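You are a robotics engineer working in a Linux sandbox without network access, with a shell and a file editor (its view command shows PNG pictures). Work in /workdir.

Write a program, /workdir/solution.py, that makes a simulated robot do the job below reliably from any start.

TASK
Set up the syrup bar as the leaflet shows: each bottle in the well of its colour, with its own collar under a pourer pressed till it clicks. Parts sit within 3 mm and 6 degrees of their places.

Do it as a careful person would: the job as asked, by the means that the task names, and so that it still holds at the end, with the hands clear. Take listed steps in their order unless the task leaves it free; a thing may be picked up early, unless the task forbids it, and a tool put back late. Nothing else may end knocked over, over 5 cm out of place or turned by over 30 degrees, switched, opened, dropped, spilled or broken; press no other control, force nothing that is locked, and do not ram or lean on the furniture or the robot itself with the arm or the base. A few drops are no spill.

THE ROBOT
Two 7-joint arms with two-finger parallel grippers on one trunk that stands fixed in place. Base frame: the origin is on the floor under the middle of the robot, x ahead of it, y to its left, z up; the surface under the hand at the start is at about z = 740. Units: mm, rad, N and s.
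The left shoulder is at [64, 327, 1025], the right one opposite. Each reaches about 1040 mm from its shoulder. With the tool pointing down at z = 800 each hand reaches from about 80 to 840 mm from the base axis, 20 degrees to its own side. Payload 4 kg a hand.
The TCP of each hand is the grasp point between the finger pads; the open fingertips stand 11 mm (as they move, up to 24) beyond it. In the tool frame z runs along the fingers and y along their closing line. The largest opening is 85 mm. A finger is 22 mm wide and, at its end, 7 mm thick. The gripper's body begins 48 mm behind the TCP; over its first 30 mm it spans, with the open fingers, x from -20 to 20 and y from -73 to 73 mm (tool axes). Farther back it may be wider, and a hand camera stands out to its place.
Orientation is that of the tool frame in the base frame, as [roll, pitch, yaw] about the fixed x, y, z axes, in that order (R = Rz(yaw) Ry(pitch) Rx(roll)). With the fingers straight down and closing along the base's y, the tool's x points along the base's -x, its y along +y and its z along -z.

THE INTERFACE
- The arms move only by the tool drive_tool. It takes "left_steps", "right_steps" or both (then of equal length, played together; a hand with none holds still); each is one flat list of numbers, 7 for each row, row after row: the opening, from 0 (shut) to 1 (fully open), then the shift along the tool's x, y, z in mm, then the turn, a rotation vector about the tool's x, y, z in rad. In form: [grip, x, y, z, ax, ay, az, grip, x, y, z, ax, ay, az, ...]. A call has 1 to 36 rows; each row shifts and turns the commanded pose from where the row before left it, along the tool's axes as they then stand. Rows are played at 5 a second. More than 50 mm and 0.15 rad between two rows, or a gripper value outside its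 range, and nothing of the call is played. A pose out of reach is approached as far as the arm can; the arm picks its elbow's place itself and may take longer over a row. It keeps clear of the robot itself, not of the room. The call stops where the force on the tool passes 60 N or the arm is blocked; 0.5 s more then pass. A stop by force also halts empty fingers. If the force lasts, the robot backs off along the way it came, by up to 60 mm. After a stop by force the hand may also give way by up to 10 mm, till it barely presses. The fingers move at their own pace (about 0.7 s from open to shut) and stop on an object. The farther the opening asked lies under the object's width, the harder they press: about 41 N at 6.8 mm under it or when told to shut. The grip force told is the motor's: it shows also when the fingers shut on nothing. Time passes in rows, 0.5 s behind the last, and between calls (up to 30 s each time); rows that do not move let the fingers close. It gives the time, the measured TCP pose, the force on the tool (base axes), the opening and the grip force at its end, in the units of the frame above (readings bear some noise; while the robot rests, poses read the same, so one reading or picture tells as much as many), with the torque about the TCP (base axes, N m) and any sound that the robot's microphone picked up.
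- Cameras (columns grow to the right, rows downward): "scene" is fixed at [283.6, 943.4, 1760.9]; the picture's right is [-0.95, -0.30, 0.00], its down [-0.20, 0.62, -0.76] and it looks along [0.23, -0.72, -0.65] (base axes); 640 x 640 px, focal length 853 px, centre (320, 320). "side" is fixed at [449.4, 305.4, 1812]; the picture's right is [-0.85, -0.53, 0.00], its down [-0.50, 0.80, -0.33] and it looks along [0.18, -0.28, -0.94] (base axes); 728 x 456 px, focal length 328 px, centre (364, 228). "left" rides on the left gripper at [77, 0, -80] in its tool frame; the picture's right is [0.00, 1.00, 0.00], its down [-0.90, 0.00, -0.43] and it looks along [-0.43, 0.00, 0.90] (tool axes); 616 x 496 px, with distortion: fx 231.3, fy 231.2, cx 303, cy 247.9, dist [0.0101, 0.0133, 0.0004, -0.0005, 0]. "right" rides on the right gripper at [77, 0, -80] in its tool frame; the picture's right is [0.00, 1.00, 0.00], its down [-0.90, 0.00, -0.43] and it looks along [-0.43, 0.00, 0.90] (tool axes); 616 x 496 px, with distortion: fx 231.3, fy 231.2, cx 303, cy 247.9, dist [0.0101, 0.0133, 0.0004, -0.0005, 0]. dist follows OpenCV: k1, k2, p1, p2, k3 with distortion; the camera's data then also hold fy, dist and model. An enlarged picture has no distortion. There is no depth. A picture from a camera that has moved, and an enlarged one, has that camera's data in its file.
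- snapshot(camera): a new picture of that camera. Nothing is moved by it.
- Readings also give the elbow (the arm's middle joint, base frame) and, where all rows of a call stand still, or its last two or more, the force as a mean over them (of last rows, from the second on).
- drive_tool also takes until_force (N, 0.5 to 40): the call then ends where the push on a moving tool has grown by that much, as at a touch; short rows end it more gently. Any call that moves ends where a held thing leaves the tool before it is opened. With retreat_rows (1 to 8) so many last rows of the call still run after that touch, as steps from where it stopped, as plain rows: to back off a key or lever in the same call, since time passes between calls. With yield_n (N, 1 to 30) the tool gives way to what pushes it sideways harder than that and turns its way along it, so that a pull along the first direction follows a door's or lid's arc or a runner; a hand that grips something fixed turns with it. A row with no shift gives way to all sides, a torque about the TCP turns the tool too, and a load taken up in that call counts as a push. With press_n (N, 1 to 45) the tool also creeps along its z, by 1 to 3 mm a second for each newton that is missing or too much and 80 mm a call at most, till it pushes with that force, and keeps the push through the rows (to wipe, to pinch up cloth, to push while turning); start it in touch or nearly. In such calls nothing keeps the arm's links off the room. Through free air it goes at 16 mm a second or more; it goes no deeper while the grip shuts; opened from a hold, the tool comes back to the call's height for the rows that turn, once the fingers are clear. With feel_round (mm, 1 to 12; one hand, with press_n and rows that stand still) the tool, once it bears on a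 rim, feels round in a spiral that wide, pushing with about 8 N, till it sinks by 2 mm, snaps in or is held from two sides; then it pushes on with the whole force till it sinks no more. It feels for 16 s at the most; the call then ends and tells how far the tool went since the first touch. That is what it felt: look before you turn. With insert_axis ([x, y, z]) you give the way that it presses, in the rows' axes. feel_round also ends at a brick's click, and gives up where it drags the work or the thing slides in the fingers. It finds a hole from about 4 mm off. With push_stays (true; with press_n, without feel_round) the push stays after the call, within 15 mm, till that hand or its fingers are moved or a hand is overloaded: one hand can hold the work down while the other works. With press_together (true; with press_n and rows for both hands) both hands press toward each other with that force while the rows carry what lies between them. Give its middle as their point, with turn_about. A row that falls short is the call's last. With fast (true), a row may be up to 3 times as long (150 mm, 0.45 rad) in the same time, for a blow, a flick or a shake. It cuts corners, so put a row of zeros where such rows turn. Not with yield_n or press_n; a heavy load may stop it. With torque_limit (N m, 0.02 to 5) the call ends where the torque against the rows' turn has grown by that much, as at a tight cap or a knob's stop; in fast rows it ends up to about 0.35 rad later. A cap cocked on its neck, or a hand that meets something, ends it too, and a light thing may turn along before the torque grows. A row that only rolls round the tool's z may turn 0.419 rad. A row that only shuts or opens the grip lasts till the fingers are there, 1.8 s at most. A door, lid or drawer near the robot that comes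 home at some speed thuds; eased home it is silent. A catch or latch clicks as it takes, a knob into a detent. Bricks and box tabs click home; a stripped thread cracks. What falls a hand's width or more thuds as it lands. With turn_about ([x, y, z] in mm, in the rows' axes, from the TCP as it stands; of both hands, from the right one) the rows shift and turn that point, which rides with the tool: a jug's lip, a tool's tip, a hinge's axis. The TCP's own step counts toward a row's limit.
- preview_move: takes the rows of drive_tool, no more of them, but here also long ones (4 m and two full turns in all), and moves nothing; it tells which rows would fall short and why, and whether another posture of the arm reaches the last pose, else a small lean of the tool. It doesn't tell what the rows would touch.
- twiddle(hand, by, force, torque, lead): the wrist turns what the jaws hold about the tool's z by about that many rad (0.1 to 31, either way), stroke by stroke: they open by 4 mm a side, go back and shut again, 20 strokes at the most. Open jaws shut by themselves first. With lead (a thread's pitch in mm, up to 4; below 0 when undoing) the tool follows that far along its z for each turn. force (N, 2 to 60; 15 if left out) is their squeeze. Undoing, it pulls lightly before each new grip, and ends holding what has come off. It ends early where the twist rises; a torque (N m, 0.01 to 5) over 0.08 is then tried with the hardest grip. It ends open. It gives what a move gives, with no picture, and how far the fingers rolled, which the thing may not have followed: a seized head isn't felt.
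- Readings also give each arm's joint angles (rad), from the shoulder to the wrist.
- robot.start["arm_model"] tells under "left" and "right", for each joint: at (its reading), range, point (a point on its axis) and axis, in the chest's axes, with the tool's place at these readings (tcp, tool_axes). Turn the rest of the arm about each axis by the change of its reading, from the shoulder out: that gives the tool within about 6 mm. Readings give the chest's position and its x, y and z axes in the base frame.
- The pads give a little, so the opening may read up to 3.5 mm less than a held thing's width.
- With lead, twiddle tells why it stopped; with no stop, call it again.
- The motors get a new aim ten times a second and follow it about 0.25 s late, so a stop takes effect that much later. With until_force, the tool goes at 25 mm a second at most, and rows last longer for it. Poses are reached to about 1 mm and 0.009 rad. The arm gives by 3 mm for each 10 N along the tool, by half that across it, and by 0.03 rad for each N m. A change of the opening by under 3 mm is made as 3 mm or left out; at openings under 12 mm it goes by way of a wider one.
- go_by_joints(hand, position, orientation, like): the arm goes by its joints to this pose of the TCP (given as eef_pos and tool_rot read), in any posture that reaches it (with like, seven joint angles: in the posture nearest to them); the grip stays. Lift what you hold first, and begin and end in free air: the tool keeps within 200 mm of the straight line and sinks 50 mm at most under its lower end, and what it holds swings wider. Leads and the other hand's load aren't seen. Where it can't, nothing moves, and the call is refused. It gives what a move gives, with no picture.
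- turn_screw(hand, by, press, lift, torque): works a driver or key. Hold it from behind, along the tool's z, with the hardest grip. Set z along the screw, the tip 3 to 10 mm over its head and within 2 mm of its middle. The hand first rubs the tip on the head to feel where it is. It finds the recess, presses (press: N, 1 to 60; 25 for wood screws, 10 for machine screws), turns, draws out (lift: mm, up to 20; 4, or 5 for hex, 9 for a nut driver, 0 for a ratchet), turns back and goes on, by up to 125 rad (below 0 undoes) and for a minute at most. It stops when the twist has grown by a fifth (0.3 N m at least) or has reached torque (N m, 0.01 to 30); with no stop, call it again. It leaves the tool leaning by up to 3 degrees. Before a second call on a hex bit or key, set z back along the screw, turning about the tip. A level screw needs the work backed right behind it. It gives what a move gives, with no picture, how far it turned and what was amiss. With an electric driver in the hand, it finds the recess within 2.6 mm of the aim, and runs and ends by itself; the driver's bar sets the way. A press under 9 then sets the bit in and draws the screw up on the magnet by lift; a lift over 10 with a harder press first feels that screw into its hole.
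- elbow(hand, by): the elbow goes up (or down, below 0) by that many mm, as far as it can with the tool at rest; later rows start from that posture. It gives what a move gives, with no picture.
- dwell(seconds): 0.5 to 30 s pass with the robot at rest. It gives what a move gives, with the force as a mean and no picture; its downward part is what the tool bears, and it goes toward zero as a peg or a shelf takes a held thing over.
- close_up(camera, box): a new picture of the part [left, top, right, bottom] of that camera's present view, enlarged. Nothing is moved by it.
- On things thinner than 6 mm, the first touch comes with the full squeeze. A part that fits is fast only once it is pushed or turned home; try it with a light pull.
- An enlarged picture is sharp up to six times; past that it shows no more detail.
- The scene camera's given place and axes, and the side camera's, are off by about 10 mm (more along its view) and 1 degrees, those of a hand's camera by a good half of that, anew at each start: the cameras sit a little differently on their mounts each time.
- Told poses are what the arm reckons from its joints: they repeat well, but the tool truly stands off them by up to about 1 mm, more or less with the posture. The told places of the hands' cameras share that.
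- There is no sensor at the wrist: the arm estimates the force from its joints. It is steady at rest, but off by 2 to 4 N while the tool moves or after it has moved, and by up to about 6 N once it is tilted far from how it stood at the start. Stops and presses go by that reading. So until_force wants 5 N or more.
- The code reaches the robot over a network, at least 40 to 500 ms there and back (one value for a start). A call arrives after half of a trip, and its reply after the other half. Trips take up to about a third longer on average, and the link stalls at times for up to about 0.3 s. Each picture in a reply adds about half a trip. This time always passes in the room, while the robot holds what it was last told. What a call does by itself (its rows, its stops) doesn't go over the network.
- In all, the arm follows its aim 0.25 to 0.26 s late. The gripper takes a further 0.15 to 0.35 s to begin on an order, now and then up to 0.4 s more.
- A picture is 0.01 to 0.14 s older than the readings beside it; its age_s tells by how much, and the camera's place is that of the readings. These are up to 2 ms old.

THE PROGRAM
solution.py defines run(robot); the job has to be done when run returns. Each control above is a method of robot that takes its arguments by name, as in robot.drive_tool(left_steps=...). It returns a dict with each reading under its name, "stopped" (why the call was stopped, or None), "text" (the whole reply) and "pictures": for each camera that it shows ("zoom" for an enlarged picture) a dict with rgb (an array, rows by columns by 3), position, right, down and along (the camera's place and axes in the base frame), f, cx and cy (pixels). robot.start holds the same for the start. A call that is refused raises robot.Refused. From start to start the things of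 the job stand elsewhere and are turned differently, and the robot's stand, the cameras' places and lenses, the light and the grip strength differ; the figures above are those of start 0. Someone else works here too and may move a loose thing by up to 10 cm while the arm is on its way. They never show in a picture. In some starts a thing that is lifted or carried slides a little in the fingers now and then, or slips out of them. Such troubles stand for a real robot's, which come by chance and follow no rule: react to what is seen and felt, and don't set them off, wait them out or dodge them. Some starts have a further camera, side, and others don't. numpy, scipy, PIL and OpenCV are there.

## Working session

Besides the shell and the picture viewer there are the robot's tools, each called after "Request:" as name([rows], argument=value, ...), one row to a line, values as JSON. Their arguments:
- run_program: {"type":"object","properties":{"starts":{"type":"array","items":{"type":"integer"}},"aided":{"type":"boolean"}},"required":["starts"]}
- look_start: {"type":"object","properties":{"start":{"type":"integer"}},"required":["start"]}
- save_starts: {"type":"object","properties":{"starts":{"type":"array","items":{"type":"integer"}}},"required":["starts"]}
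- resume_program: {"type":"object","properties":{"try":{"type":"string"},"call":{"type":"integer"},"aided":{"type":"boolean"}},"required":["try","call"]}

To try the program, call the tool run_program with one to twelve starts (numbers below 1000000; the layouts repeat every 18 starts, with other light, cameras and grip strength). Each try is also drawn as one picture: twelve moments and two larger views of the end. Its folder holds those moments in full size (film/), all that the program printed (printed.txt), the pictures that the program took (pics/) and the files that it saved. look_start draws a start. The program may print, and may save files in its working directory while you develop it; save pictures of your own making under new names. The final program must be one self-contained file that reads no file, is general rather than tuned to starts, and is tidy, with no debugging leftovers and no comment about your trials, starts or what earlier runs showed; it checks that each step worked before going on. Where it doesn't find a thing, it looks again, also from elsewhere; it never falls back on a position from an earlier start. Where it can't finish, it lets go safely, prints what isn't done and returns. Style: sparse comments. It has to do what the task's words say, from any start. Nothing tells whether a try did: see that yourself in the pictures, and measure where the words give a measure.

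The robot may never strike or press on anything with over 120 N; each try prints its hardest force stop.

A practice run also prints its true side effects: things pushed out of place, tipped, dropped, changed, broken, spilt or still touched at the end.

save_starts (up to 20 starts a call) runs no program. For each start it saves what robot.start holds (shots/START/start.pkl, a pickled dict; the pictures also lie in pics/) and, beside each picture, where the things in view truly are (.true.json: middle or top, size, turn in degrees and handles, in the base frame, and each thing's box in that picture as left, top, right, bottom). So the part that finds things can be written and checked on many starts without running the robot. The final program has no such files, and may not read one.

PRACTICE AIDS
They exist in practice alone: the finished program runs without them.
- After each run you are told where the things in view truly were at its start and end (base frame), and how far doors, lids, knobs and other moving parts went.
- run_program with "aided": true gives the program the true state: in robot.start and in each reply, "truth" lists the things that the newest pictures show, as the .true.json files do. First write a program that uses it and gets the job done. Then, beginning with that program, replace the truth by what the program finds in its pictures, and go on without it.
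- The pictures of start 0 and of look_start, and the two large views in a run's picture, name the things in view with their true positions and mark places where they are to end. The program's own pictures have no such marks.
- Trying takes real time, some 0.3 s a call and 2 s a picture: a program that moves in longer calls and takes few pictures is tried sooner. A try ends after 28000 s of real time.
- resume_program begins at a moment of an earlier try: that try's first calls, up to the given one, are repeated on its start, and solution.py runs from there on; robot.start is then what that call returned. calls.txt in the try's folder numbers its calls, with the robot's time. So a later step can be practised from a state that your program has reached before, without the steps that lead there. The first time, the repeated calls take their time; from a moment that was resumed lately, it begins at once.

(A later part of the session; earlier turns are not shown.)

View /workdir/v/a.png

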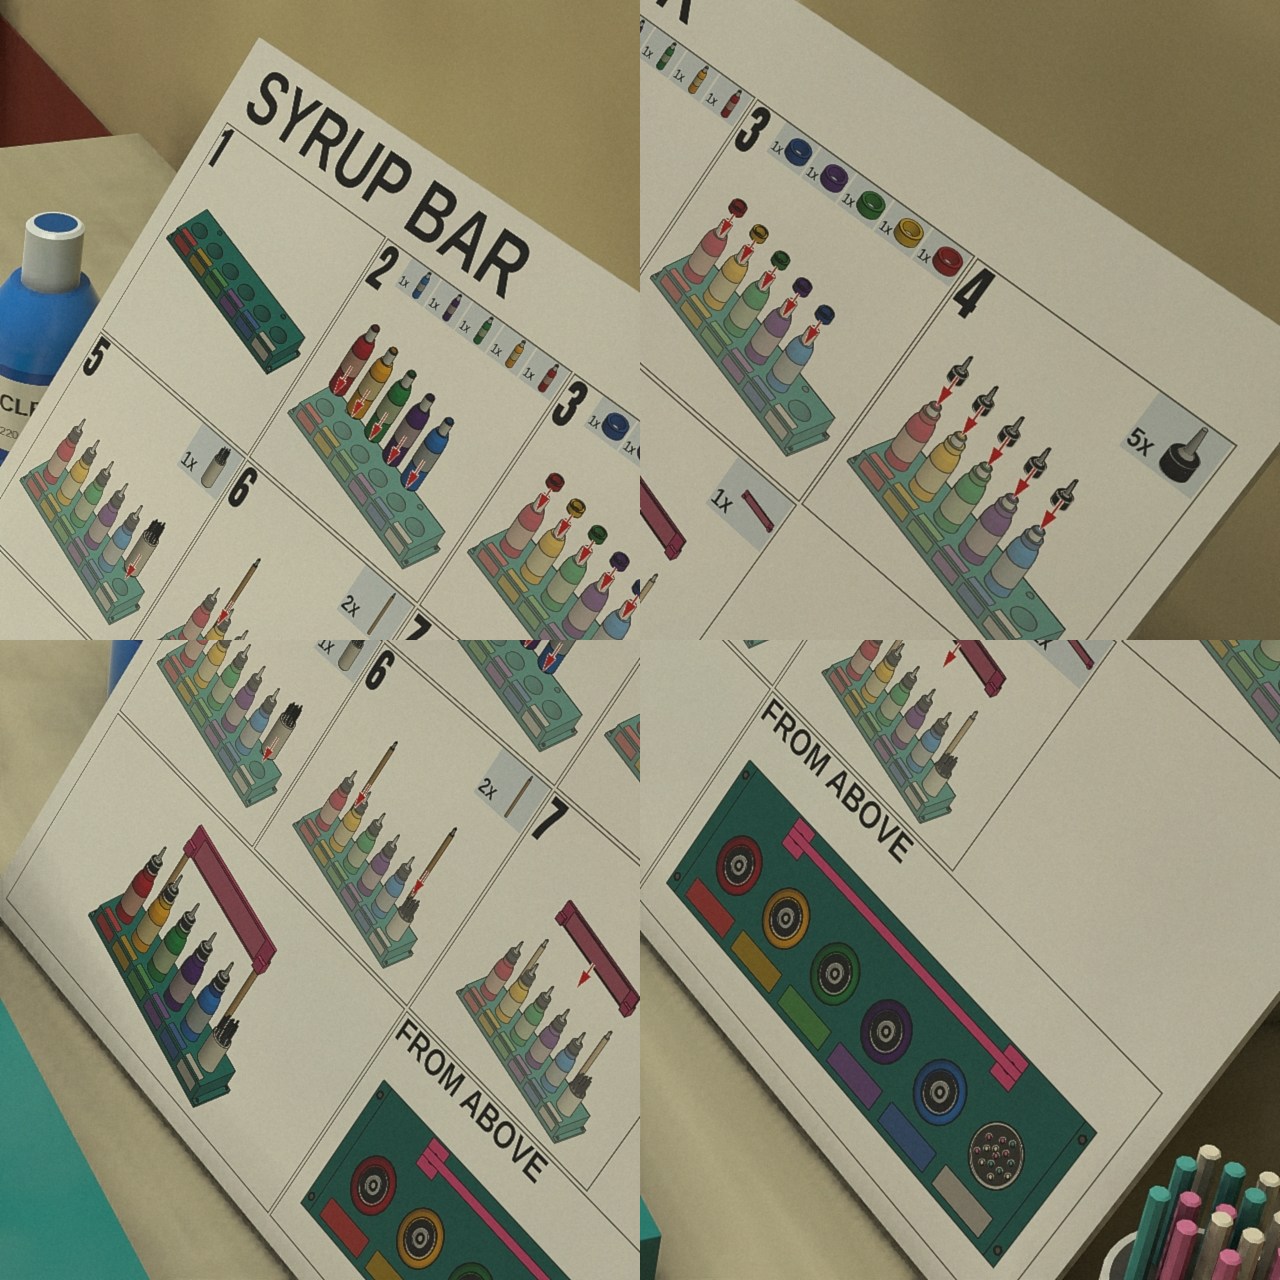

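View /workdir/v/b.png

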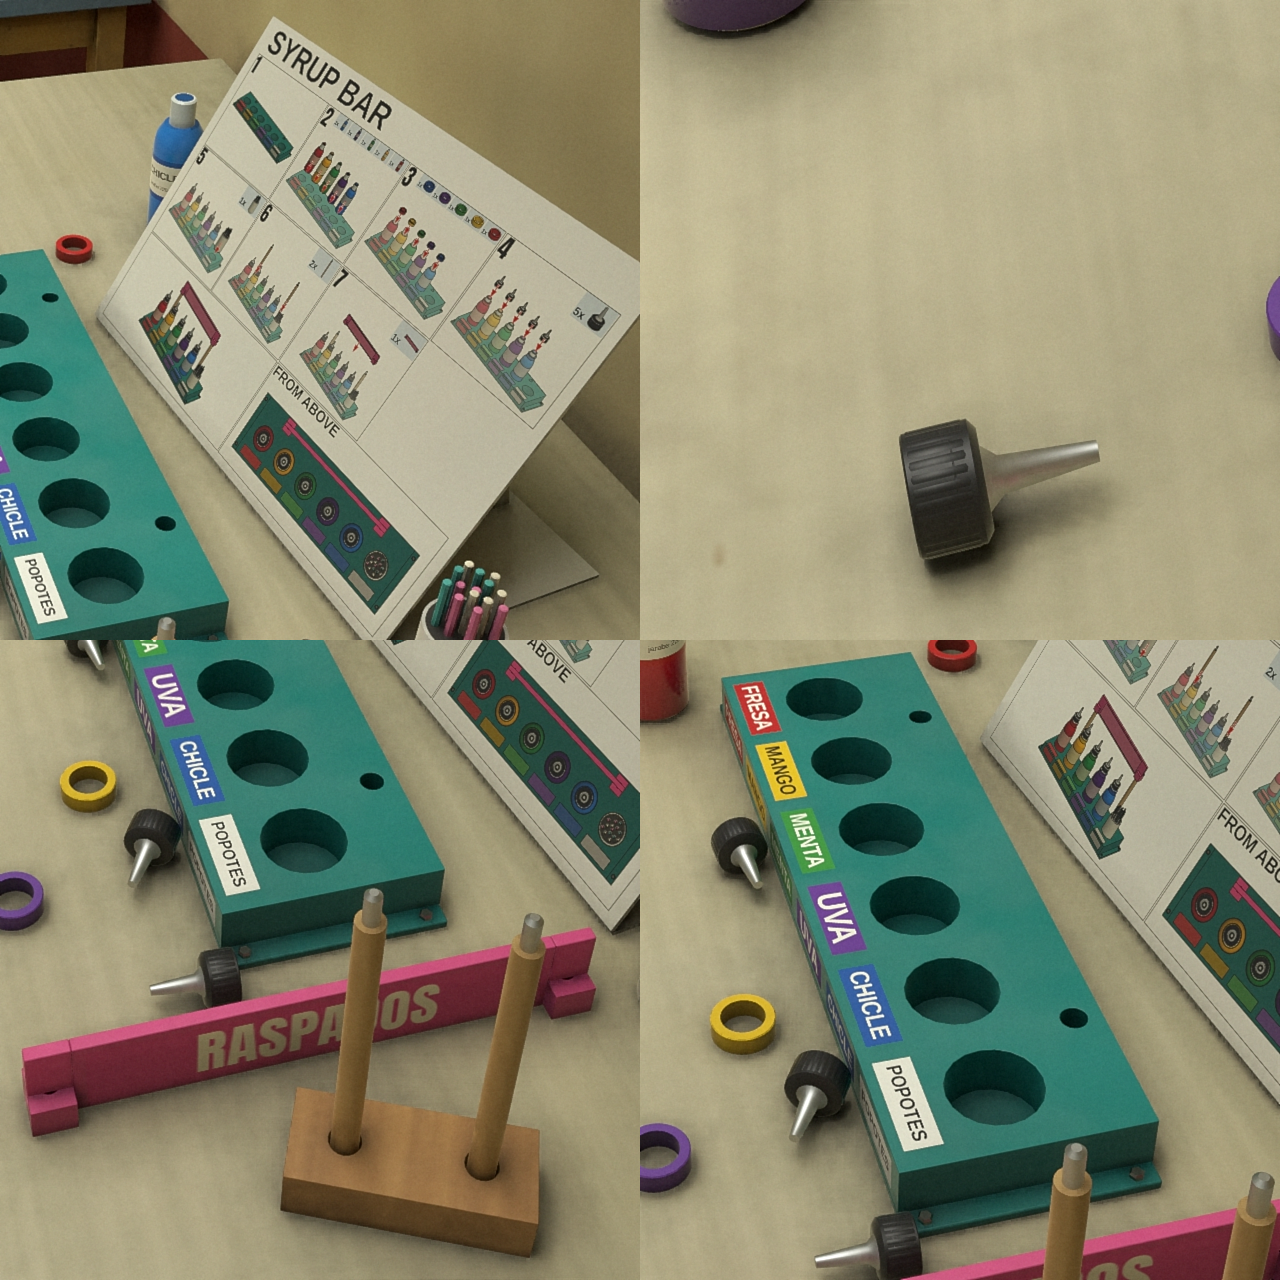

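View /workdir/v/sc1.png

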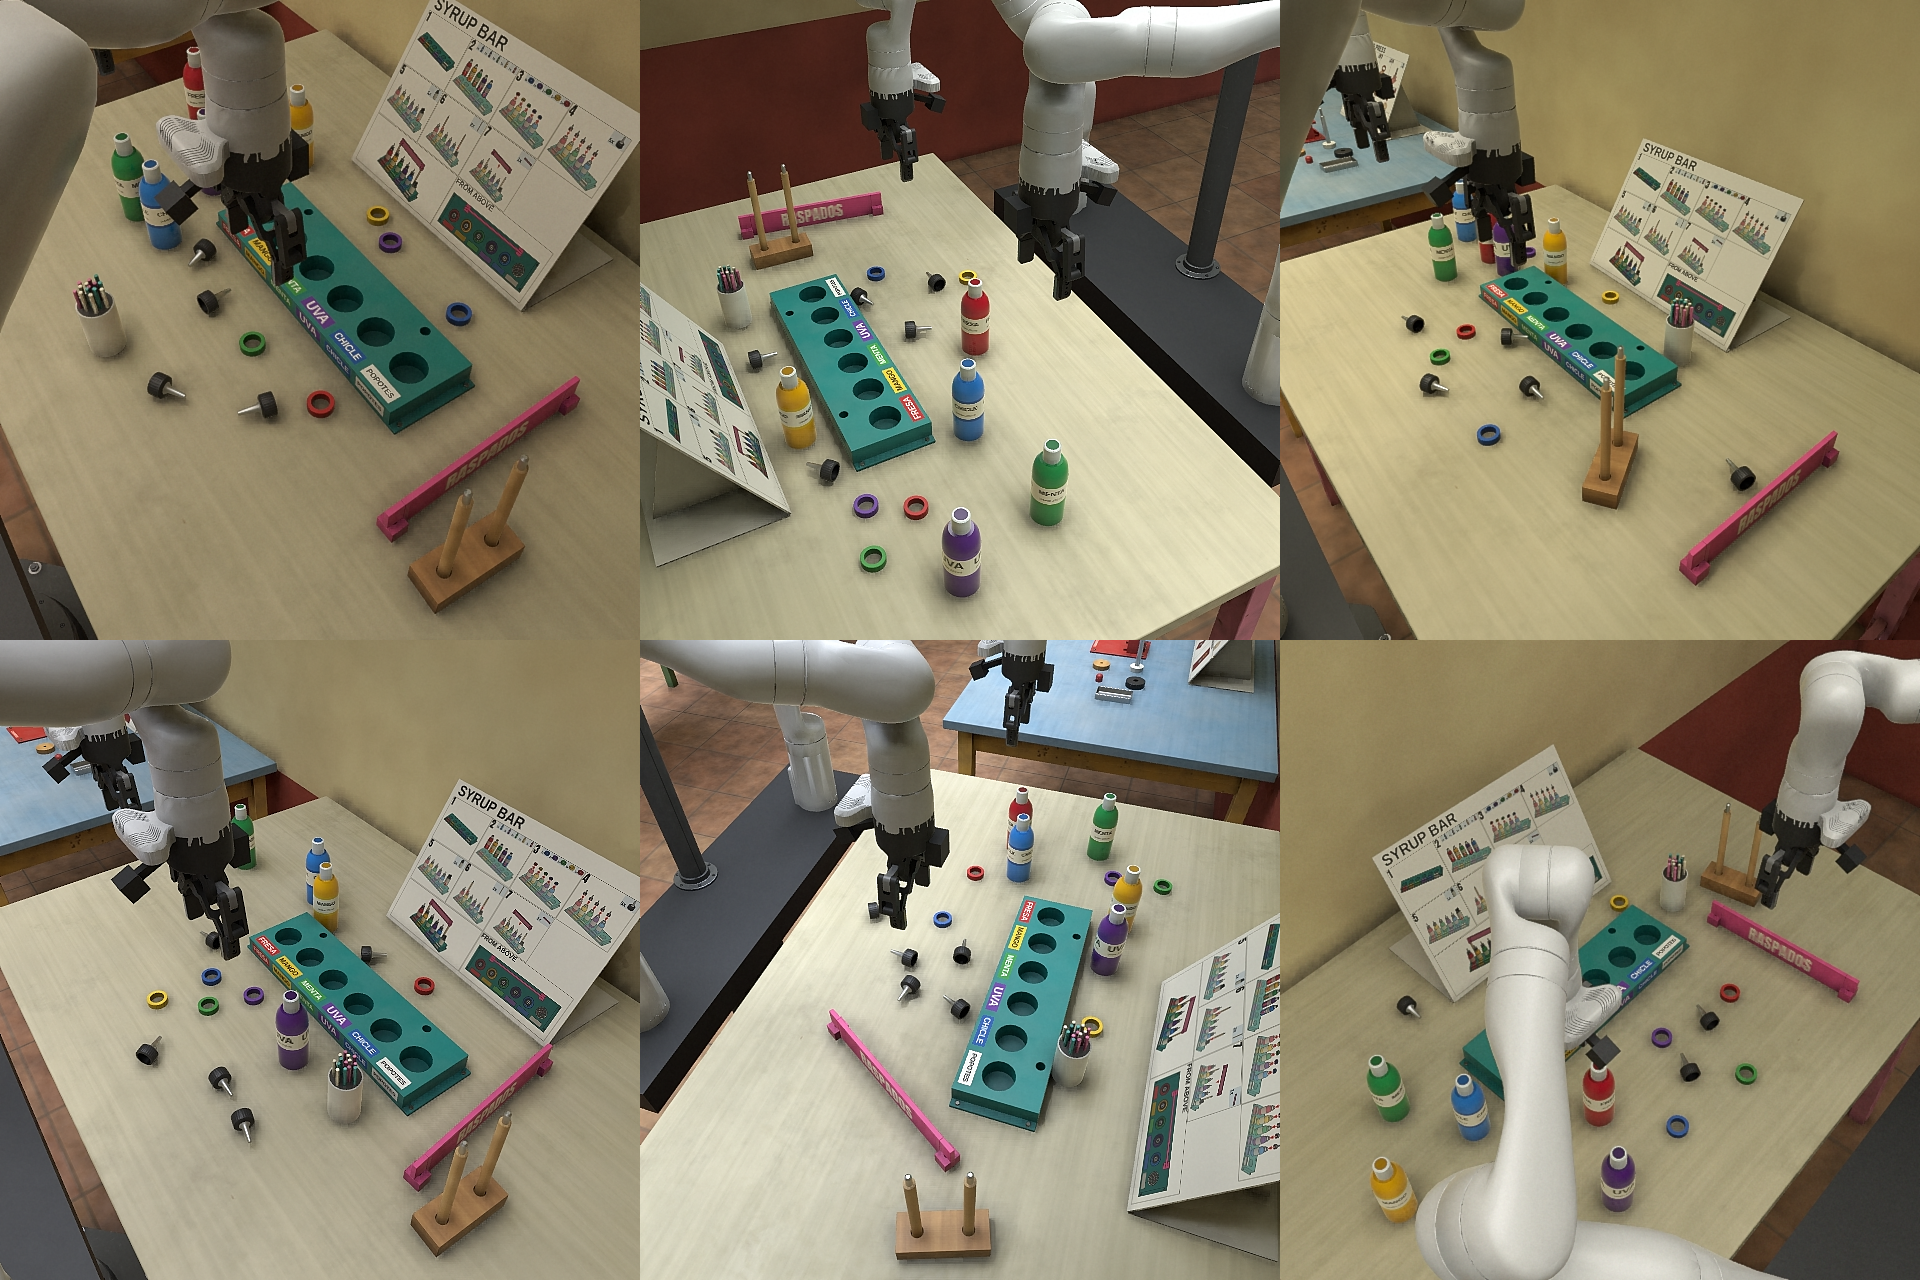

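View /workdir/v/sc2.png

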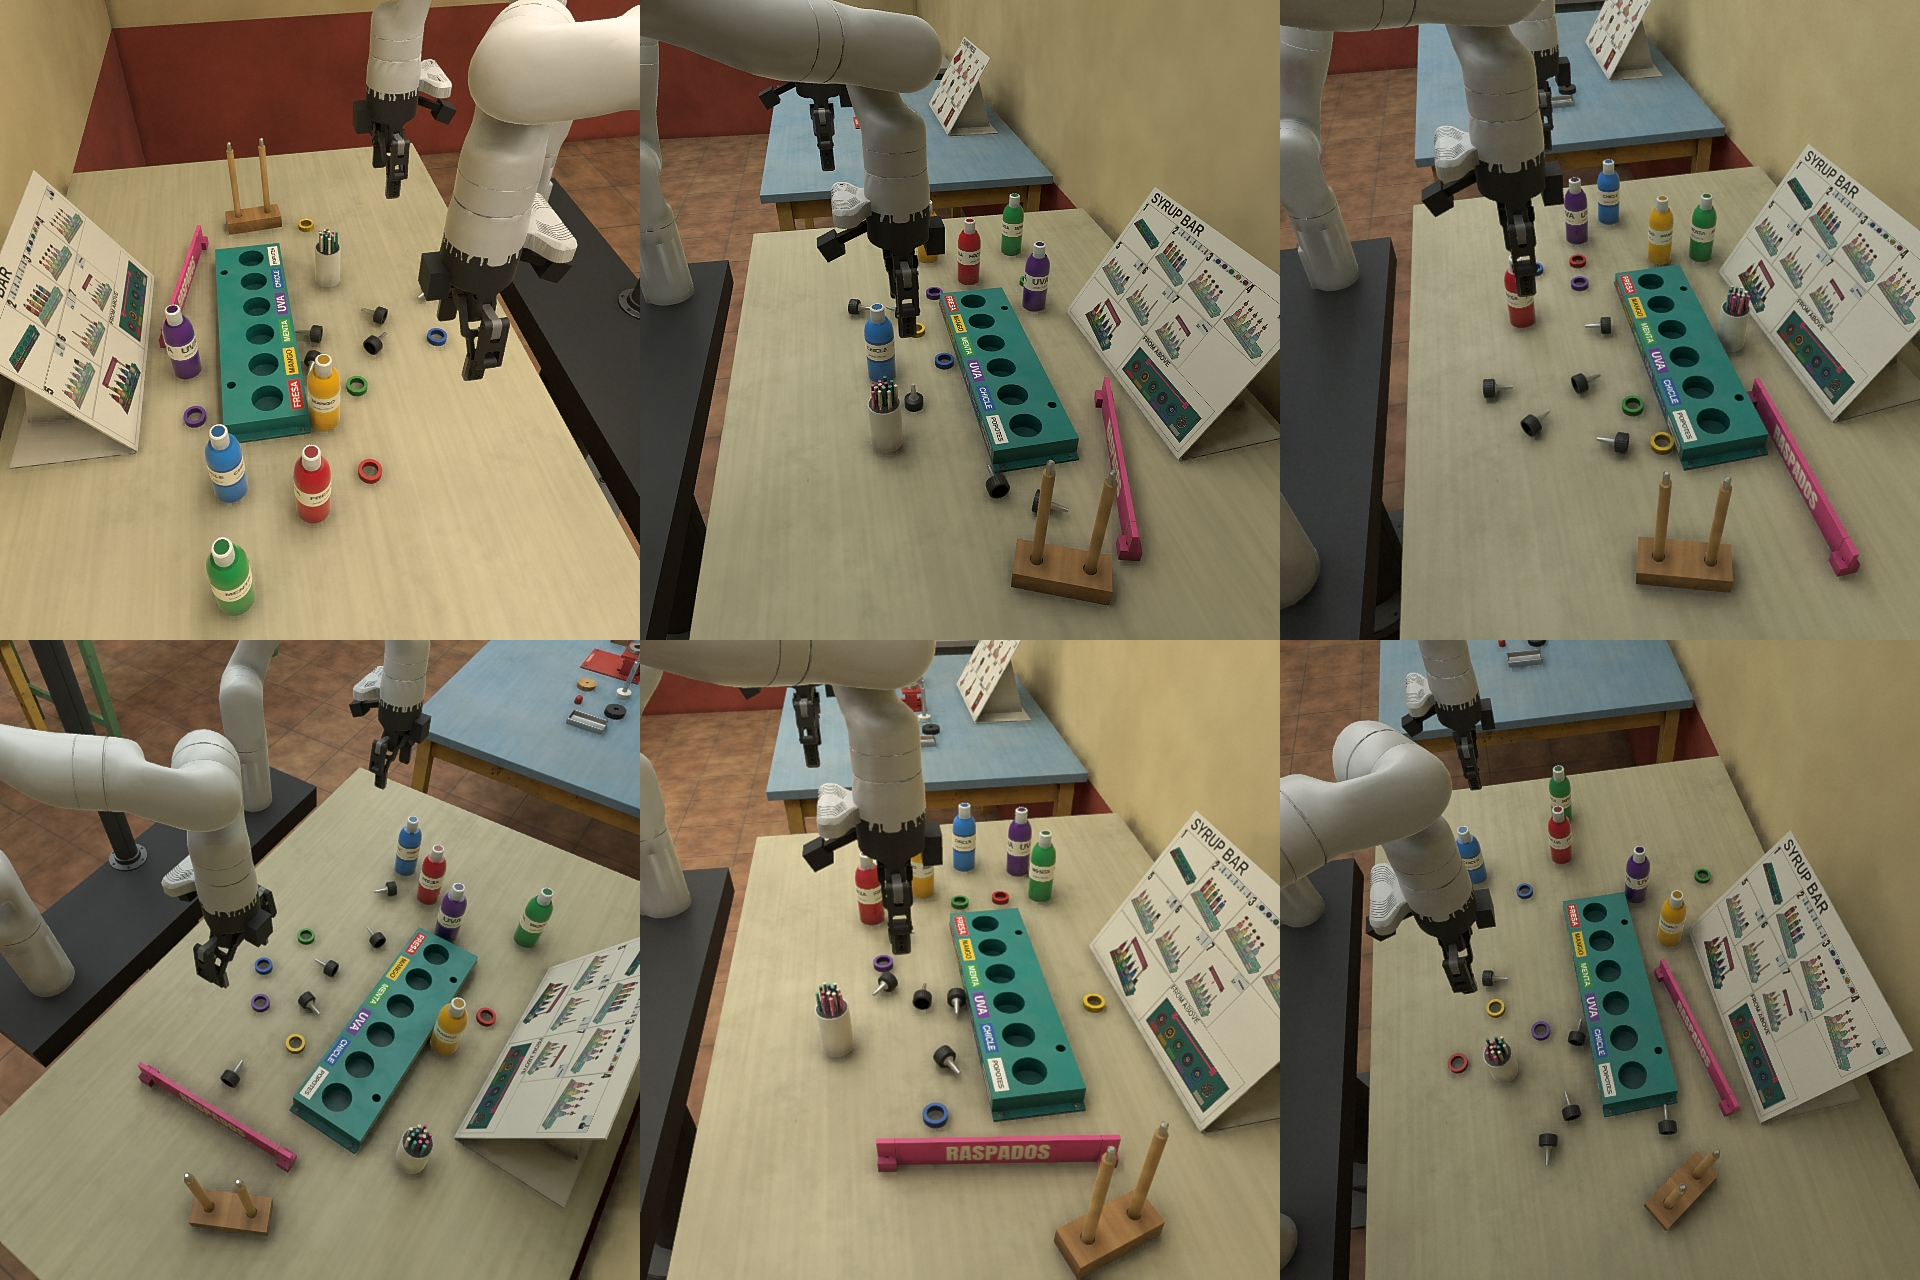

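View /workdir/runs/002_start3/film.png

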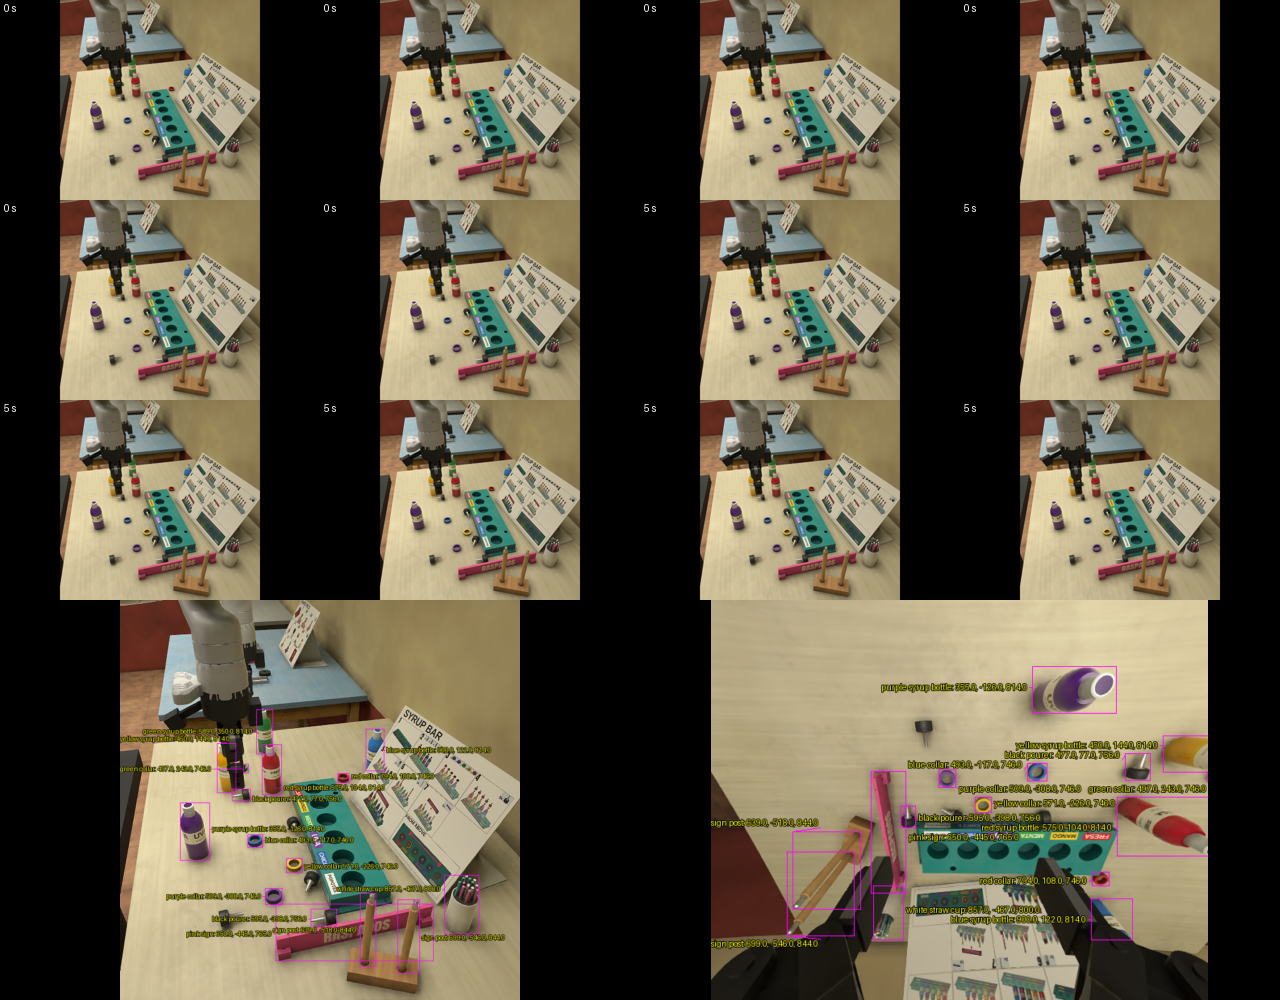

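```bash
cd /workdir; cat > show.py <<'E'
import pickle,sys,json,glob
import numpy as np
import matplotlib
E
python3 -c "import matplotlib" ; python3 -c "import torch"; python3 -c "import numba"; python3 -c "import sklearn"; python3 -c "import cv2,scipy,numpy;print(cv2.__version__,scipy.__version__,numpy.__version__)"; which gcc g++; free -g
cat > show.py <<'E'
import pickle,sys,json,glob
import numpy as np
for n in range(18):
    s=pickle.load(open(f'shots/{n}/start.pkl','rb'))
    th={}
    for f in glob.glob(f'shots/{n}/pics/*.true.json'):
        for t in json.load(open(f))['things']:
            th[(t['name'],tuple(t['centre']))]=t
    print('---',n,list(s['pictures']),s['left_eef_pos'],s['right_eef_pos'],s['chest position'],'z',set(t['foot_top_z'][0] for t in th.values()), 'f',s['pictures']['left']['f'],s['pictures']['right']['f'], s['pictures']['left']['rgb'].shape,s['left_joint angles'],s['right_joint angles'])
    out=[]
    for k in sorted(th,key=lambda k:(k[0].split()[-1],k[0])):
        t=th[k]; nm=t['name'].split()
        out.append(f"{nm[0][:2]}{nm[-1][:2].upper()}({t['centre'][0]:.0f},{t['centre'][1]:.0f}"+(f",{t['yaw']:.0f}" if nm[-1] in('sign','pourer') else '')+')')
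    print(' '.join(out))
E
python3 show.py
```

```text
4.12.0 1.16.1 2.3.5
               total        used        free      shared  buff/cache   available
Mem:               3           0           3           0           0           3
Swap:              0           0           0
--- 0 ['scene', 'right', 'left', 'side'] [397.7, 231.3, 1097.2] [449.6, -96.6, 1097.4] [-0.1, -0.1, 1024.7] z {740.0} f 231.3 231.3 (496, 616, 3) [2.239, -0.375, 1.557, 1.625, 0.377, 1.524, 2.44] [0.271, 0.372, -0.415, 1.265, 0.148, 1.532, 2.475]
blBO(485,279) grBO(682,332) puBO(598,209) reBO(592,401) yeBO(726,210) blCO(395,-188) grCO(544,64) puCO(428,-114) reCO(406,-26) yeCO(513,179) whCU(382,-409) siPO(696,-419) siPO(761,-429) blPO(526,-8,-109) blPO(797,91,-11) piSI(595,-324,179)
--- 1 ['scene', 'right', 'left', 'side'] [402.9, 221.9, 1105.0] [445.3, -114.3, 1043.8] [0.0, 0.1, 1024.7] z {740.0} f 231.3 231.3 (496, 616, 3) [0.031, 0.124, -0.312, 1.543, 0.038, 1.482, 2.796] [0.133, 0.38, -0.552, 1.454, 0.201, 1.363, 2.449]
blBO(530,325) grBO(755,385) puBO(493,428) reBO(622,385) yeBO(852,491) blCO(393,129) grCO(719,499) puCO(824,165) reCO(447,285) yeCO(497,-261) whCU(541,-85) siPO(703,-364) siPO(768,-375) blPO(778,84,-135) blPO(555,12,-137) piSI(795,-148,-99)
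--- 2 ['scene', 'right', 'left', 'side'] [487.0, 241.2, 1042.2] [450.9, -90.2, 1053.3] [-0.0, 0.0, 1024.8] z {740.0} f 231.3 231.3 (496, 616, 3) [-0.264, 0.394, -0.688, 1.473, 0.251, 1.363, 2.705] [0.314, 0.387, -0.353, 1.377, 0.133, 1.398, 2.477]
blBO(548,292) grBO(660,406) puBO(902,254) reBO(766,213) yeBO(553,-4) blCO(400,-201) grCO(702,319) puCO(505,180) reCO(828,121) yeCO(802,-68) whCU(418,-457) siPO(633,-462) siPO(698,-449) blPO(487,-158,25) blPO(402,-30,-43) piSI(782,-336,16)
--- 3 ['scene', 'right', 'left', 'side'] [526.8, 134.1, 1018.2] [465.1, -281.2, 1057.6] [-0.1, 0.2, 1024.7] z {740.0} f 231.3 231.3 (496, 616, 3) [0.11, 0.543, -0.496, 1.283, 0.253, 1.375, 2.546] [-0.709, 0.602, -1.424, 1.515, 0.595, 1.534, 2.433]
blBO(900,122) grBO(589,350) puBO(355,-126) reBO(575,104) yeBO(450,144) blCO(493,-117) grCO(497,243) puCO(509,-308) reCO(794,108) yeCO(571,-226) whCU(857,-467) siPO(639,-518) siPO(699,-546) blPO(477,77,-178) blPO(595,-398,177) piSI(650,-445,0)
--- 4 ['scene', 'right', 'left', 'side'] [499.2, 214.9, 1020.7] [416.8, -194.3, 1101.8] [0.1, -0.2, 1024.6] z {740.0} f 231.3 231.3 (496, 616, 3) [-0.15, 0.436, -0.613, 1.468, 0.255, 1.316, 2.658] [-0.319, 0.262, -0.894, 1.477, 0.204, 1.497, 2.569]
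blBO(588,246) grBO(505,129) puBO(784,116) reBO(801,293) yeBO(671,321) blCO(567,33) grCO(430,-5) puCO(566,-97) reCO(404,91) yeCO(439,-162) whCU(812,-179) siPO(615,-449) siPO(679,-468) blPO(494,53,6) blPO(577,161,-95) piSI(724,-338,-176)
--- 5 ['scene', 'right', 'left', 'side'] [541.2, 336.5, 1010.5] [447.2, -107.3, 1073.7] [-0.1, 0.0, 1024.9] z {740.0} f 231.3 231.3 (496, 616, 3) [0.571, 0.565, 0.995, 1.433, -0.473, 1.398, -2.71] [0.23, 0.36, -0.429, 1.361, 0.148, 1.45, 2.489]
blBO(427,185) grBO(763,363) puBO(652,310) reBO(678,412) yeBO(681,493) blCO(787,-116) grCO(438,-25) puCO(460,331) reCO(526,187) yeCO(867,-161) whCU(424,-146) siPO(605,-363) siPO(663,-331) blPO(777,237,-177) blPO(811,168,173) piSI(750,-256,-178)
--- 6 ['scene', 'right', 'left', 'side'] [522.3, 296.8, 1018.8] [524.3, -142.9, 1003.9] [-0.0, 0.0, 1024.9] z {740.0} f 231.3 231.3 (496, 616, 3) [-0.614, 0.74, -1.333, 1.426, 0.716, 1.52, 2.457] [-0.003, 0.578, -0.674, 1.333, 0.356, 1.351, 2.475]
blBO(537,196) grBO(529,278) puBO(661,266) reBO(729,435) yeBO(814,243) blCO(813,-179) grCO(542,-63) puCO(821,-7) reCO(565,-198) yeCO(841,53) whCU(377,51) siPO(547,-461) siPO(613,-463) blPO(762,337,4) blPO(539,33,6) piSI(684,-375,3)
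--- 7 ['scene', 'right', 'left', 'side'] [481.4, 252.2, 1071.7] [488.6, -238.2, 998.9] [-0.2, 0.0, 1024.7] z {740.0} f 231.3 231.3 (496, 616, 3) [-0.548, 0.539, -1.234, 1.414, 0.508, 1.536, 2.487] [-0.466, 0.579, -1.101, 1.559, 0.527, 1.33, 2.443]
blBO(561,186) grBO(533,382) puBO(693,427) reBO(458,11) yeBO(806,79) blCO(536,-274) grCO(787,343) puCO(763,254) reCO(700,290) yeCO(377,-177) whCU(820,-258) siPO(651,-428) siPO(717,-430) blPO(800,164,-47) blPO(446,-194,-85) piSI(585,-521,-8)
--- 8 ['scene', 'right', 'left', 'side'] [492.5, 228.3, 1058.4] [510.6, -187.2, 1027.8] [0.0, -0.0, 1025.0] z {740.0} f 231.3 231.3 (496, 616, 3) [-0.23, 0.41, -0.702, 1.403, 0.264, 1.426, 2.677] [-0.173, 0.525, -0.798, 1.379, 0.374, 1.391, 2.515]
blBO(732,392) grBO(604,252) puBO(721,184) reBO(723,260) yeBO(784,85) blCO(430,-236) grCO(459,-11) puCO(803,227) reCO(534,30) yeCO(830,-46) whCU(798,-275) siPO(507,-427) siPO(561,-390) blPO(460,116,104) blPO(592,-53,-40) piSI(657,-590,-178)
--- 9 ['scene', 'right', 'left', 'side'] [476.9, 260.3, 1018.7] [438.4, -138.0, 1057.4] [0.1, 0.2, 1024.6] z {740.0} f 231.3 231.3 (496, 616, 3) [-0.157, 0.335, -0.438, 1.578, 0.147, 1.262, 2.834] [-0.009, 0.353, -0.679, 1.473, 0.222, 1.391, 2.463]
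blBO(819,178) grBO(762,385) puBO(541,-146) reBO(639,340) yeBO(780,97) blCO(520,96) grCO(481,33) puCO(558,9) reCO(822,-149) yeCO(415,99) whCU(548,-271) siPO(540,-484) siPO(606,-485) blPO(565,188,104) blPO(795,-38,-38) piSI(706,-403,6)
--- 10 ['scene', 'right', 'left', 'side'] [536.0, 326.3, 1004.4] [513.1, -179.6, 1001.5] [0.0, -0.0, 1024.8] z {740.0} f 231.3 231.3 (496, 616, 3) [0.457, 0.483, 0.714, 1.461, -0.318, 1.314, -2.861] [-0.175, 0.569, -0.831, 1.422, 0.422, 1.335, 2.464]
blBO(583,215) grBO(731,337) puBO(795,19) reBO(559,303) yeBO(805,127) blCO(478,37) grCO(875,267) puCO(775,261) reCO(498,188) yeCO(798,-125) whCU(778,-223) siPO(642,-527) siPO(704,-505) blPO(358,17,31) blPO(479,-156,-100) piSI(522,-338,-32)
--- 11 ['scene', 'right', 'left', 'side'] [473.4, 267.9, 1077.8] [426.1, -172.7, 1085.1] [0.0, -0.2, 1024.7] z {740.0} f 231.3 231.3 (496, 616, 3) [2.419, -0.766, 1.426, 1.485, 0.77, 1.731, 2.248] [-0.182, 0.295, -0.794, 1.477, 0.209, 1.457, 2.527]
blBO(642,300) grBO(765,364) puBO(393,236) reBO(509,148) yeBO(627,465) blCO(397,84) grCO(372,-70) puCO(524,-33) reCO(493,-191) yeCO(790,-228) whCU(714,-302) siPO(616,-420) siPO(681,-407) blPO(891,219,178) blPO(384,341,22) piSI(477,-326,-178)
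--- 12 ['scene', 'right', 'left', 'side'] [458.2, 293.0, 1044.4] [453.0, -79.7, 1032.7] [-0.1, -0.0, 1025.0] z {740.0} f 231.3 231.3 (496, 616, 3) [-0.717, 0.482, -1.234, 1.574, 0.459, 1.412, 2.587] [0.3, 0.422, -0.407, 1.401, 0.168, 1.351, 2.429]
blBO(748,260) grBO(749,416) puBO(812,17) reBO(633,311) yeBO(593,161) blCO(360,19) grCO(528,106) puCO(800,125) reCO(541,269) yeCO(549,-364) whCU(531,-176) siPO(631,-398) siPO(697,-393) blPO(471,18,-139) blPO(598,58,67) piSI(815,-193,78)
--- 13 ['scene', 'right', 'left', 'side'] [422.1, 182.4, 1077.5] [498.7, -215.1, 1007.0] [-0.0, 0.0, 1024.8] z {740.0} f 231.3 231.3 (496, 616, 3) [-0.031, 0.234, -0.534, 1.525, 0.119, 1.415, 2.634] [-0.346, 0.56, -0.99, 1.491, 0.475, 1.346, 2.463]
blBO(477,-25) grBO(835,383) puBO(815,140) reBO(702,270) yeBO(628,384) blCO(593,-14) grCO(830,231) puCO(615,220) reCO(466,-117) yeCO(556,92) whCU(467,-191) siPO(626,-451) siPO(687,-477) blPO(525,155,138) blPO(456,179,-21) piSI(798,-310,73)
--- 14 ['scene', 'right', 'left', 'side'] [496.9, 219.1, 1060.2] [419.4, -189.3, 1084.9] [0.0, 0.0, 1024.8] z {740.0} f 231.3 231.3 (496, 616, 3) [-0.024, 0.372, -0.401, 1.384, 0.145, 1.415, 2.766] [-0.265, 0.267, -0.833, 1.515, 0.195, 1.445, 2.569]
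blBO(661,425) grBO(821,236) puBO(575,361) reBO(423,109) yeBO(732,247) blCO(466,261) grCO(574,-149) puCO(549,191) reCO(559,269) yeCO(599,-233) whCU(784,-38) siPO(538,-421) siPO(601,-441) blPO(511,-85,18) blPO(418,-153,37) piSI(774,-327,-90)
--- 15 ['scene', 'right', 'left', 'side'] [461.6, 287.2, 1023.6] [498.6, -216.3, 1020.6] [-0.0, -0.1, 1024.9] z {740.0} f 231.3 231.3 (496, 616, 3) [-0.648, 0.459, -1.114, 1.616, 0.421, 1.33, 2.615] [-0.384, 0.581, -1.075, 1.461, 0.511, 1.401, 2.433]
blBO(500,333) grBO(810,295) puBO(665,213) reBO(584,285) yeBO(780,-21) blCO(398,-70) grCO(426,40) puCO(447,-143) reCO(821,73) yeCO(554,-177) whCU(832,-239) siPO(614,-484) siPO(673,-454) blPO(546,116,153) blPO(504,-4,179) piSI(521,-366,4)
--- 16 ['scene', 'right', 'left', 'side'] [405.6, 216.6, 1090.2] [509.1, -190.8, 1030.6] [0.1, -0.1, 1024.8] z {740.0} f 231.3 231.3 (496, 616, 3) [-0.667, 0.471, -1.501, 1.555, 0.471, 1.553, 2.307] [-0.209, 0.532, -0.852, 1.381, 0.396, 1.403, 2.503]
blBO(680,395) grBO(818,254) puBO(794,357) reBO(471,224) yeBO(579,303) blCO(539,-265) grCO(650,248) puCO(485,76) reCO(735,253) yeCO(829,-78) whCU(404,-110) siPO(691,-477) siPO(753,-457) blPO(524,147,6) blPO(480,3,-132) piSI(612,-345,-7)
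--- 17 ['scene', 'right', 'left', 'side'] [488.8, 360.8, 1032.5] [454.9, -67.5, 1066.7] [0.1, -0.0, 1024.8] z {740.0} f 231.3 231.3 (496, 616, 3) [0.613, 0.414, 1.012, 1.56, -0.354, 1.365, -2.707] [0.403, 0.414, -0.288, 1.286, 0.115, 1.457, 2.461]
blBO(439,355) grBO(659,500) puBO(782,234) reBO(638,376) yeBO(826,111) blCO(541,287) grCO(943,255) puCO(531,-52) reCO(372,-88) yeCO(451,11) whCU(455,-115) siPO(689,-394) siPO(746,-360) blPO(601,-71,68) blPO(458,72,-12) piSI(814,-118,100)Traceback (most recent call last):
  File "<string>", line 1, in <module>
    import matplotlib
ModuleNotFoundError: No module named 'matplotlib'
Traceback (most recent call last):
  File "<string>", line 1, in <module>
    import torch
ModuleNotFoundError: No module named 'torch'
Traceback (most recent call last):
  File "<string>", line 1, in <module>
    import numba
ModuleNotFoundError: No module named 'numba'
Traceback (most recent call last):
  File "<string>", line 1, in <module>
    import sklearn
ModuleNotFoundError: No module named 'sklearn'
which: no gcc in (/usr/local/sbin:/usr/local/bin:/usr/sbin:/usr/bin:/sbin:/bin)
which: no g++ in (/usr/local/sbin:/usr/local/bin:/usr/sbin:/usr/bin:/sbin:/bin)
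```

```bash
cd /workdir; cat > solution.py <<'E'
import numpy as np, time, pickle, os
from scipy.spatial.transform import Rotation as Rot
def pose(r,h):
    return np.array(r[h+'_eef_pos']), Rot.from_euler('xyz',r[h+'_tool_rot']).as_matrix()
def rows(p0,R0,p1,R1,g):
    w=Rot.from_matrix(R0.T@R1).as_rotvec()
    n=int(max(1,np.ceil(np.linalg.norm(p1-p0)/40),np.ceil(np.linalg.norm(w)/0.14)))
    out=[];R=R0
    for i in range(n):
        out+= [g]+list(R.T@(p1-p0)/n)+list(w/n)
        R=R@Rot.from_rotvec(w/n).as_matrix()
    return [float(x) for x in out]
def ori(az,tilt):
    return (Rot.from_euler('z',az,degrees=True)*Rot.from_euler('y',-tilt,degrees=True)).as_matrix()@np.diag([-1.,1,-1])
def run(robot):
    print(os.getcwd(),os.listdir('.'),os.path.exists('/workdir/show.py'),os.cpu_count())
    r=robot.start
    print(r['truth'] if 'truth' in r else None)
    def go(h,p,R,g=1):
        nonlocal r
        t=time.time()
        r=robot.drive_tool(**{h+'_steps':rows(*pose(r,h),np.array(p,float),R,g)})
        q,Q=pose(r,h)
        print(h,p,'err',np.round(q-p,2),np.round(Rot.from_matrix(R.T@Q).as_rotvec(),4),r['stopped'],list(r['pictures']),round(time.time()-t,2),r['clock'],r[h+'_joint angles'])
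    go('right',[500,-200,1050],ori(0,0))
    print(r['text']); print(list(r))
    t=time.time();x=robot.snapshot(camera='right');print(time.time()-t,x['text'],list(x))
    t=time.time();x=robot.close_up(camera='right',box=[200,200,450,400]);print(time.time()-t,x['text'],x['pictures']['zoom']['rgb'].shape)
    t=time.time();x=robot.preview_move(right_steps=rows(*pose(r,'right'),np.array([950.,-200,900]),ori(0,0),1));print(time.time()-t,x)
    t=time.time();x=robot.preview_move(right_steps=rows(*pose(r,'right'),np.array([550.,-200,1000]),ori(0,0),1));print(time.time()-t,x)
    for az in(60,-60):
        x=robot.preview_move(right_steps=rows(*pose(r,'right'),np.array([550.,-200,1000]),ori(az,0),1));print(az,x['text'])
    go('right',[500,-200,1050],ori(0,45))
    go('right',[650,-200,1050],ori(0,90))
    go('right',[500,-200,1050],ori(0,0))
    t=time.time();r=robot.go_by_joints(hand='right',position=[600,-200,1050],orientation=list(Rot.from_matrix(ori(180,0)).as_euler('xyz')));print(time.time()-t,r['text'])
    t=time.time();r=robot.dwell(seconds=1);print(time.time()-t,r['text'])
E
```

```text
(no output)
```

Request:
run_program(starts=[0])

```text
start 0: the program ran to its end; ended at 23 s after 12 calls; force stops 0; side effects: none; picture: runs/003_start0/film.png
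truly, at the start (base frame, mm): red syrup bottle middle [592.0, 401.0, 814.0], turned 172.0 degrees; red collar middle [406.0, -26.0, 746.0], turned -107.0 degrees; yellow syrup bottle middle [726.0, 210.0, 814.0], turned -117.0 degrees; yellow collar middle [513.0, 179.0, 746.0], turned -40.0 degrees; green syrup bottle middle [682.0, 332.0, 814.0], turned -12.0 degrees; green collar middle [544.0, 64.0, 746.0], turned 39.0 degrees; purple syrup bottle middle [598.0, 209.0, 814.0], turned -128.0 degrees; purple collar middle [428.0, -114.0, 746.0], turned 27.0 degrees; blue syrup bottle middle [485.0, 279.0, 814.0], turned 131.0 degrees; blue collar middle [395.0, -188.0, 746.0], turned -6.0 degrees; white straw cup middle [382.0, -409.0, 800.0], turned 101.0 degrees; sign post middle [696.0, -419.0, 844.0], turned -99.0 degrees; sign post middle [761.0, -429.0, 844.0], turned -99.0 degrees; pink sign middle [595.0, -324.0, 765.0], turned 179.0 degrees; black pourer middle [526.0, -8.0, 756.0], turned -109.0 degrees; black pourer middle [797.0, 91.0, 756.0], turned -11.0 degrees
truly, at the end (base frame, mm): red syrup bottle middle [592.0, 401.0, 814.0], turned 172.0 degrees; red collar middle [406.0, -26.0, 746.0], turned -107.0 degrees; yellow syrup bottle middle [726.0, 210.0, 814.0], turned -117.0 degrees; yellow collar middle [513.0, 179.0, 746.0], turned -40.0 degrees; green syrup bottle middle [682.0, 332.0, 814.0], turned -12.0 degrees; green collar middle [544.0, 64.0, 746.0], turned 39.0 degrees; purple syrup bottle middle [598.0, 209.0, 814.0], turned -128.0 degrees; purple collar middle [428.0, -114.0, 746.0], turned 27.0 degrees; blue syrup bottle middle [485.0, 279.0, 814.0], turned 131.0 degrees; blue collar middle [395.0, -188.0, 746.0], turned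 -6.0 degrees; white straw cup middle [382.0, -409.0, 800.0], turned 101.0 degrees; sign post middle [696.0, -419.0, 844.0], turned -99.0 degrees; sign post middle [761.0, -429.0, 844.0], turned -99.0 degrees; pink sign middle [595.0, -324.0, 765.0], turned 179.0 degrees; black pourer middle [526.0, -8.0, 756.0], turned -109.0 degrees; black pourer middle [797.0, 91.0, 756.0], turned -11.0 degrees
ll short: row 7, 8, 9, 10, 11, 12 (row 7: joint 4 at its end (1 is at the shoulder); short by 25.0 mm and 0.0 rad; no clear posture reaches the last pose from here)', 'right hand would fall short': 'row 7, 8, 9, 10, 11, 12 (row 7: joint 4 at its end (1 is at the shoulder); short by 25.0 mm and 0.0 rad; no clear posture reaches the last pose from here)', 'pictures': {}}
0.09744977951049805 {'stopped': None, 'text': 'every row is in reach', 'every row is in reach': '', 'pictures': {}}
60 every row is in reach
-60 every row is in reach
right [500, -200, 1050] err [0.6 1.  0. ] [-0.0053 -0.0046  0.0003] None [] 1.11 4.6 [0.154, 0.002, -0.37, 2.168, 0.986, 0.435, 1.817]
right [650, -200, 1050] err [ 0.  -0.2 -1.2] [-0.002   0.0037  0.0006] None [] 1.38 7.3 [0.335, 0.656, -0.127, 2.314, 2.704, 1.44, 0.143]
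right [500, -200, 1050] err [ 0.  -0.9 -0.5] [ 0.0036 -0.002   0.0016] None [] 2.51 12.3 [-0.18, 0.461, -0.744, 1.375, 0.312, 1.422, 2.581]
4.7218029499053955 clock: 21.5
left_eef_pos: [397.7, 231.3, 1097.2]
left_tool_rot: [-3.141, 0.003, -3.141]
left_contact_force: [-0.2, -0.2, -0.1]
left_ft_torque: [0.17, -0.05, 0.11]
left_finger_gap: 85.2
left_grasp_force: 0.1
left_joint angles: [2.239, -0.375, 1.557, 1.625, 0.377, 1.524, 2.44]
left_elbow: [161.0, 438.9, 1419.0]
right_eef_pos: [599.7, -200.3, 1050.6]
right_tool_rot: [-3.138, 0.003, 0.003]
right_contact_force: [1.5, -0.8, 0.1]
right_ft_torque: [0.24, 0.32, -0.08]
right_finger_gap: 85.2
right_grasp_force: 0.2
right_joint angles: [0.44, 0.627, 0.447, 1.002, -0.26, 1.566, -0.063]
right_elbow: [286.9, -229.2, 1364.0]
chest position: [-0.1, -0.1, 1024.7]
chest axes: [[1.0, 0.0, 0.0], [0.0, 1.0, 0.0], [0.0, 0.0, 1.0]]
0.989631175994873 clock: 23.1
left_eef_pos: [397.7, 231.3, 1097.2]
left_tool_rot: [-3.141, 0.003, -3.141]
left_contact_force: [-0.3, -0.1, -0.2]
left_mean force: [-0.16, -0.07, -0.2]
left_ft_torque: [0.15, -0.07, 0.1]
left_finger_gap: 85.2
left_grasp_force: 0.1
left_joint angles: [2.239, -0.375, 1.557, 1.625, 0.377, 1.524, 2.44]
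left_elbow: [161.0, 438.9, 1419.0]
right_eef_pos: [599.7, -200.3, 1050.4]
right_tool_rot: [-3.138, 0.003, 0.003]
right_contact_force: [1.4, -0.9, -0.2]
right_mean force: [1.52, -0.8, 0.01]
right_ft_torque: [0.25, 0.31, -0.08]
right_finger_gap: 85.2
right_grasp_force: 0.1
right_joint angles: [0.44, 0.627, 0.447, 1.002, -0.26, 1.566, -0.063]
right_elbow: [288.2, -229.0, 1363.8]
chest position: [-0.1, -0.1, 1024.7]
chest axes: [[1.0, 0.0, 0.0], [0.0, 1.0, 0.0], [0.0, 0.0, 1.0]]
```

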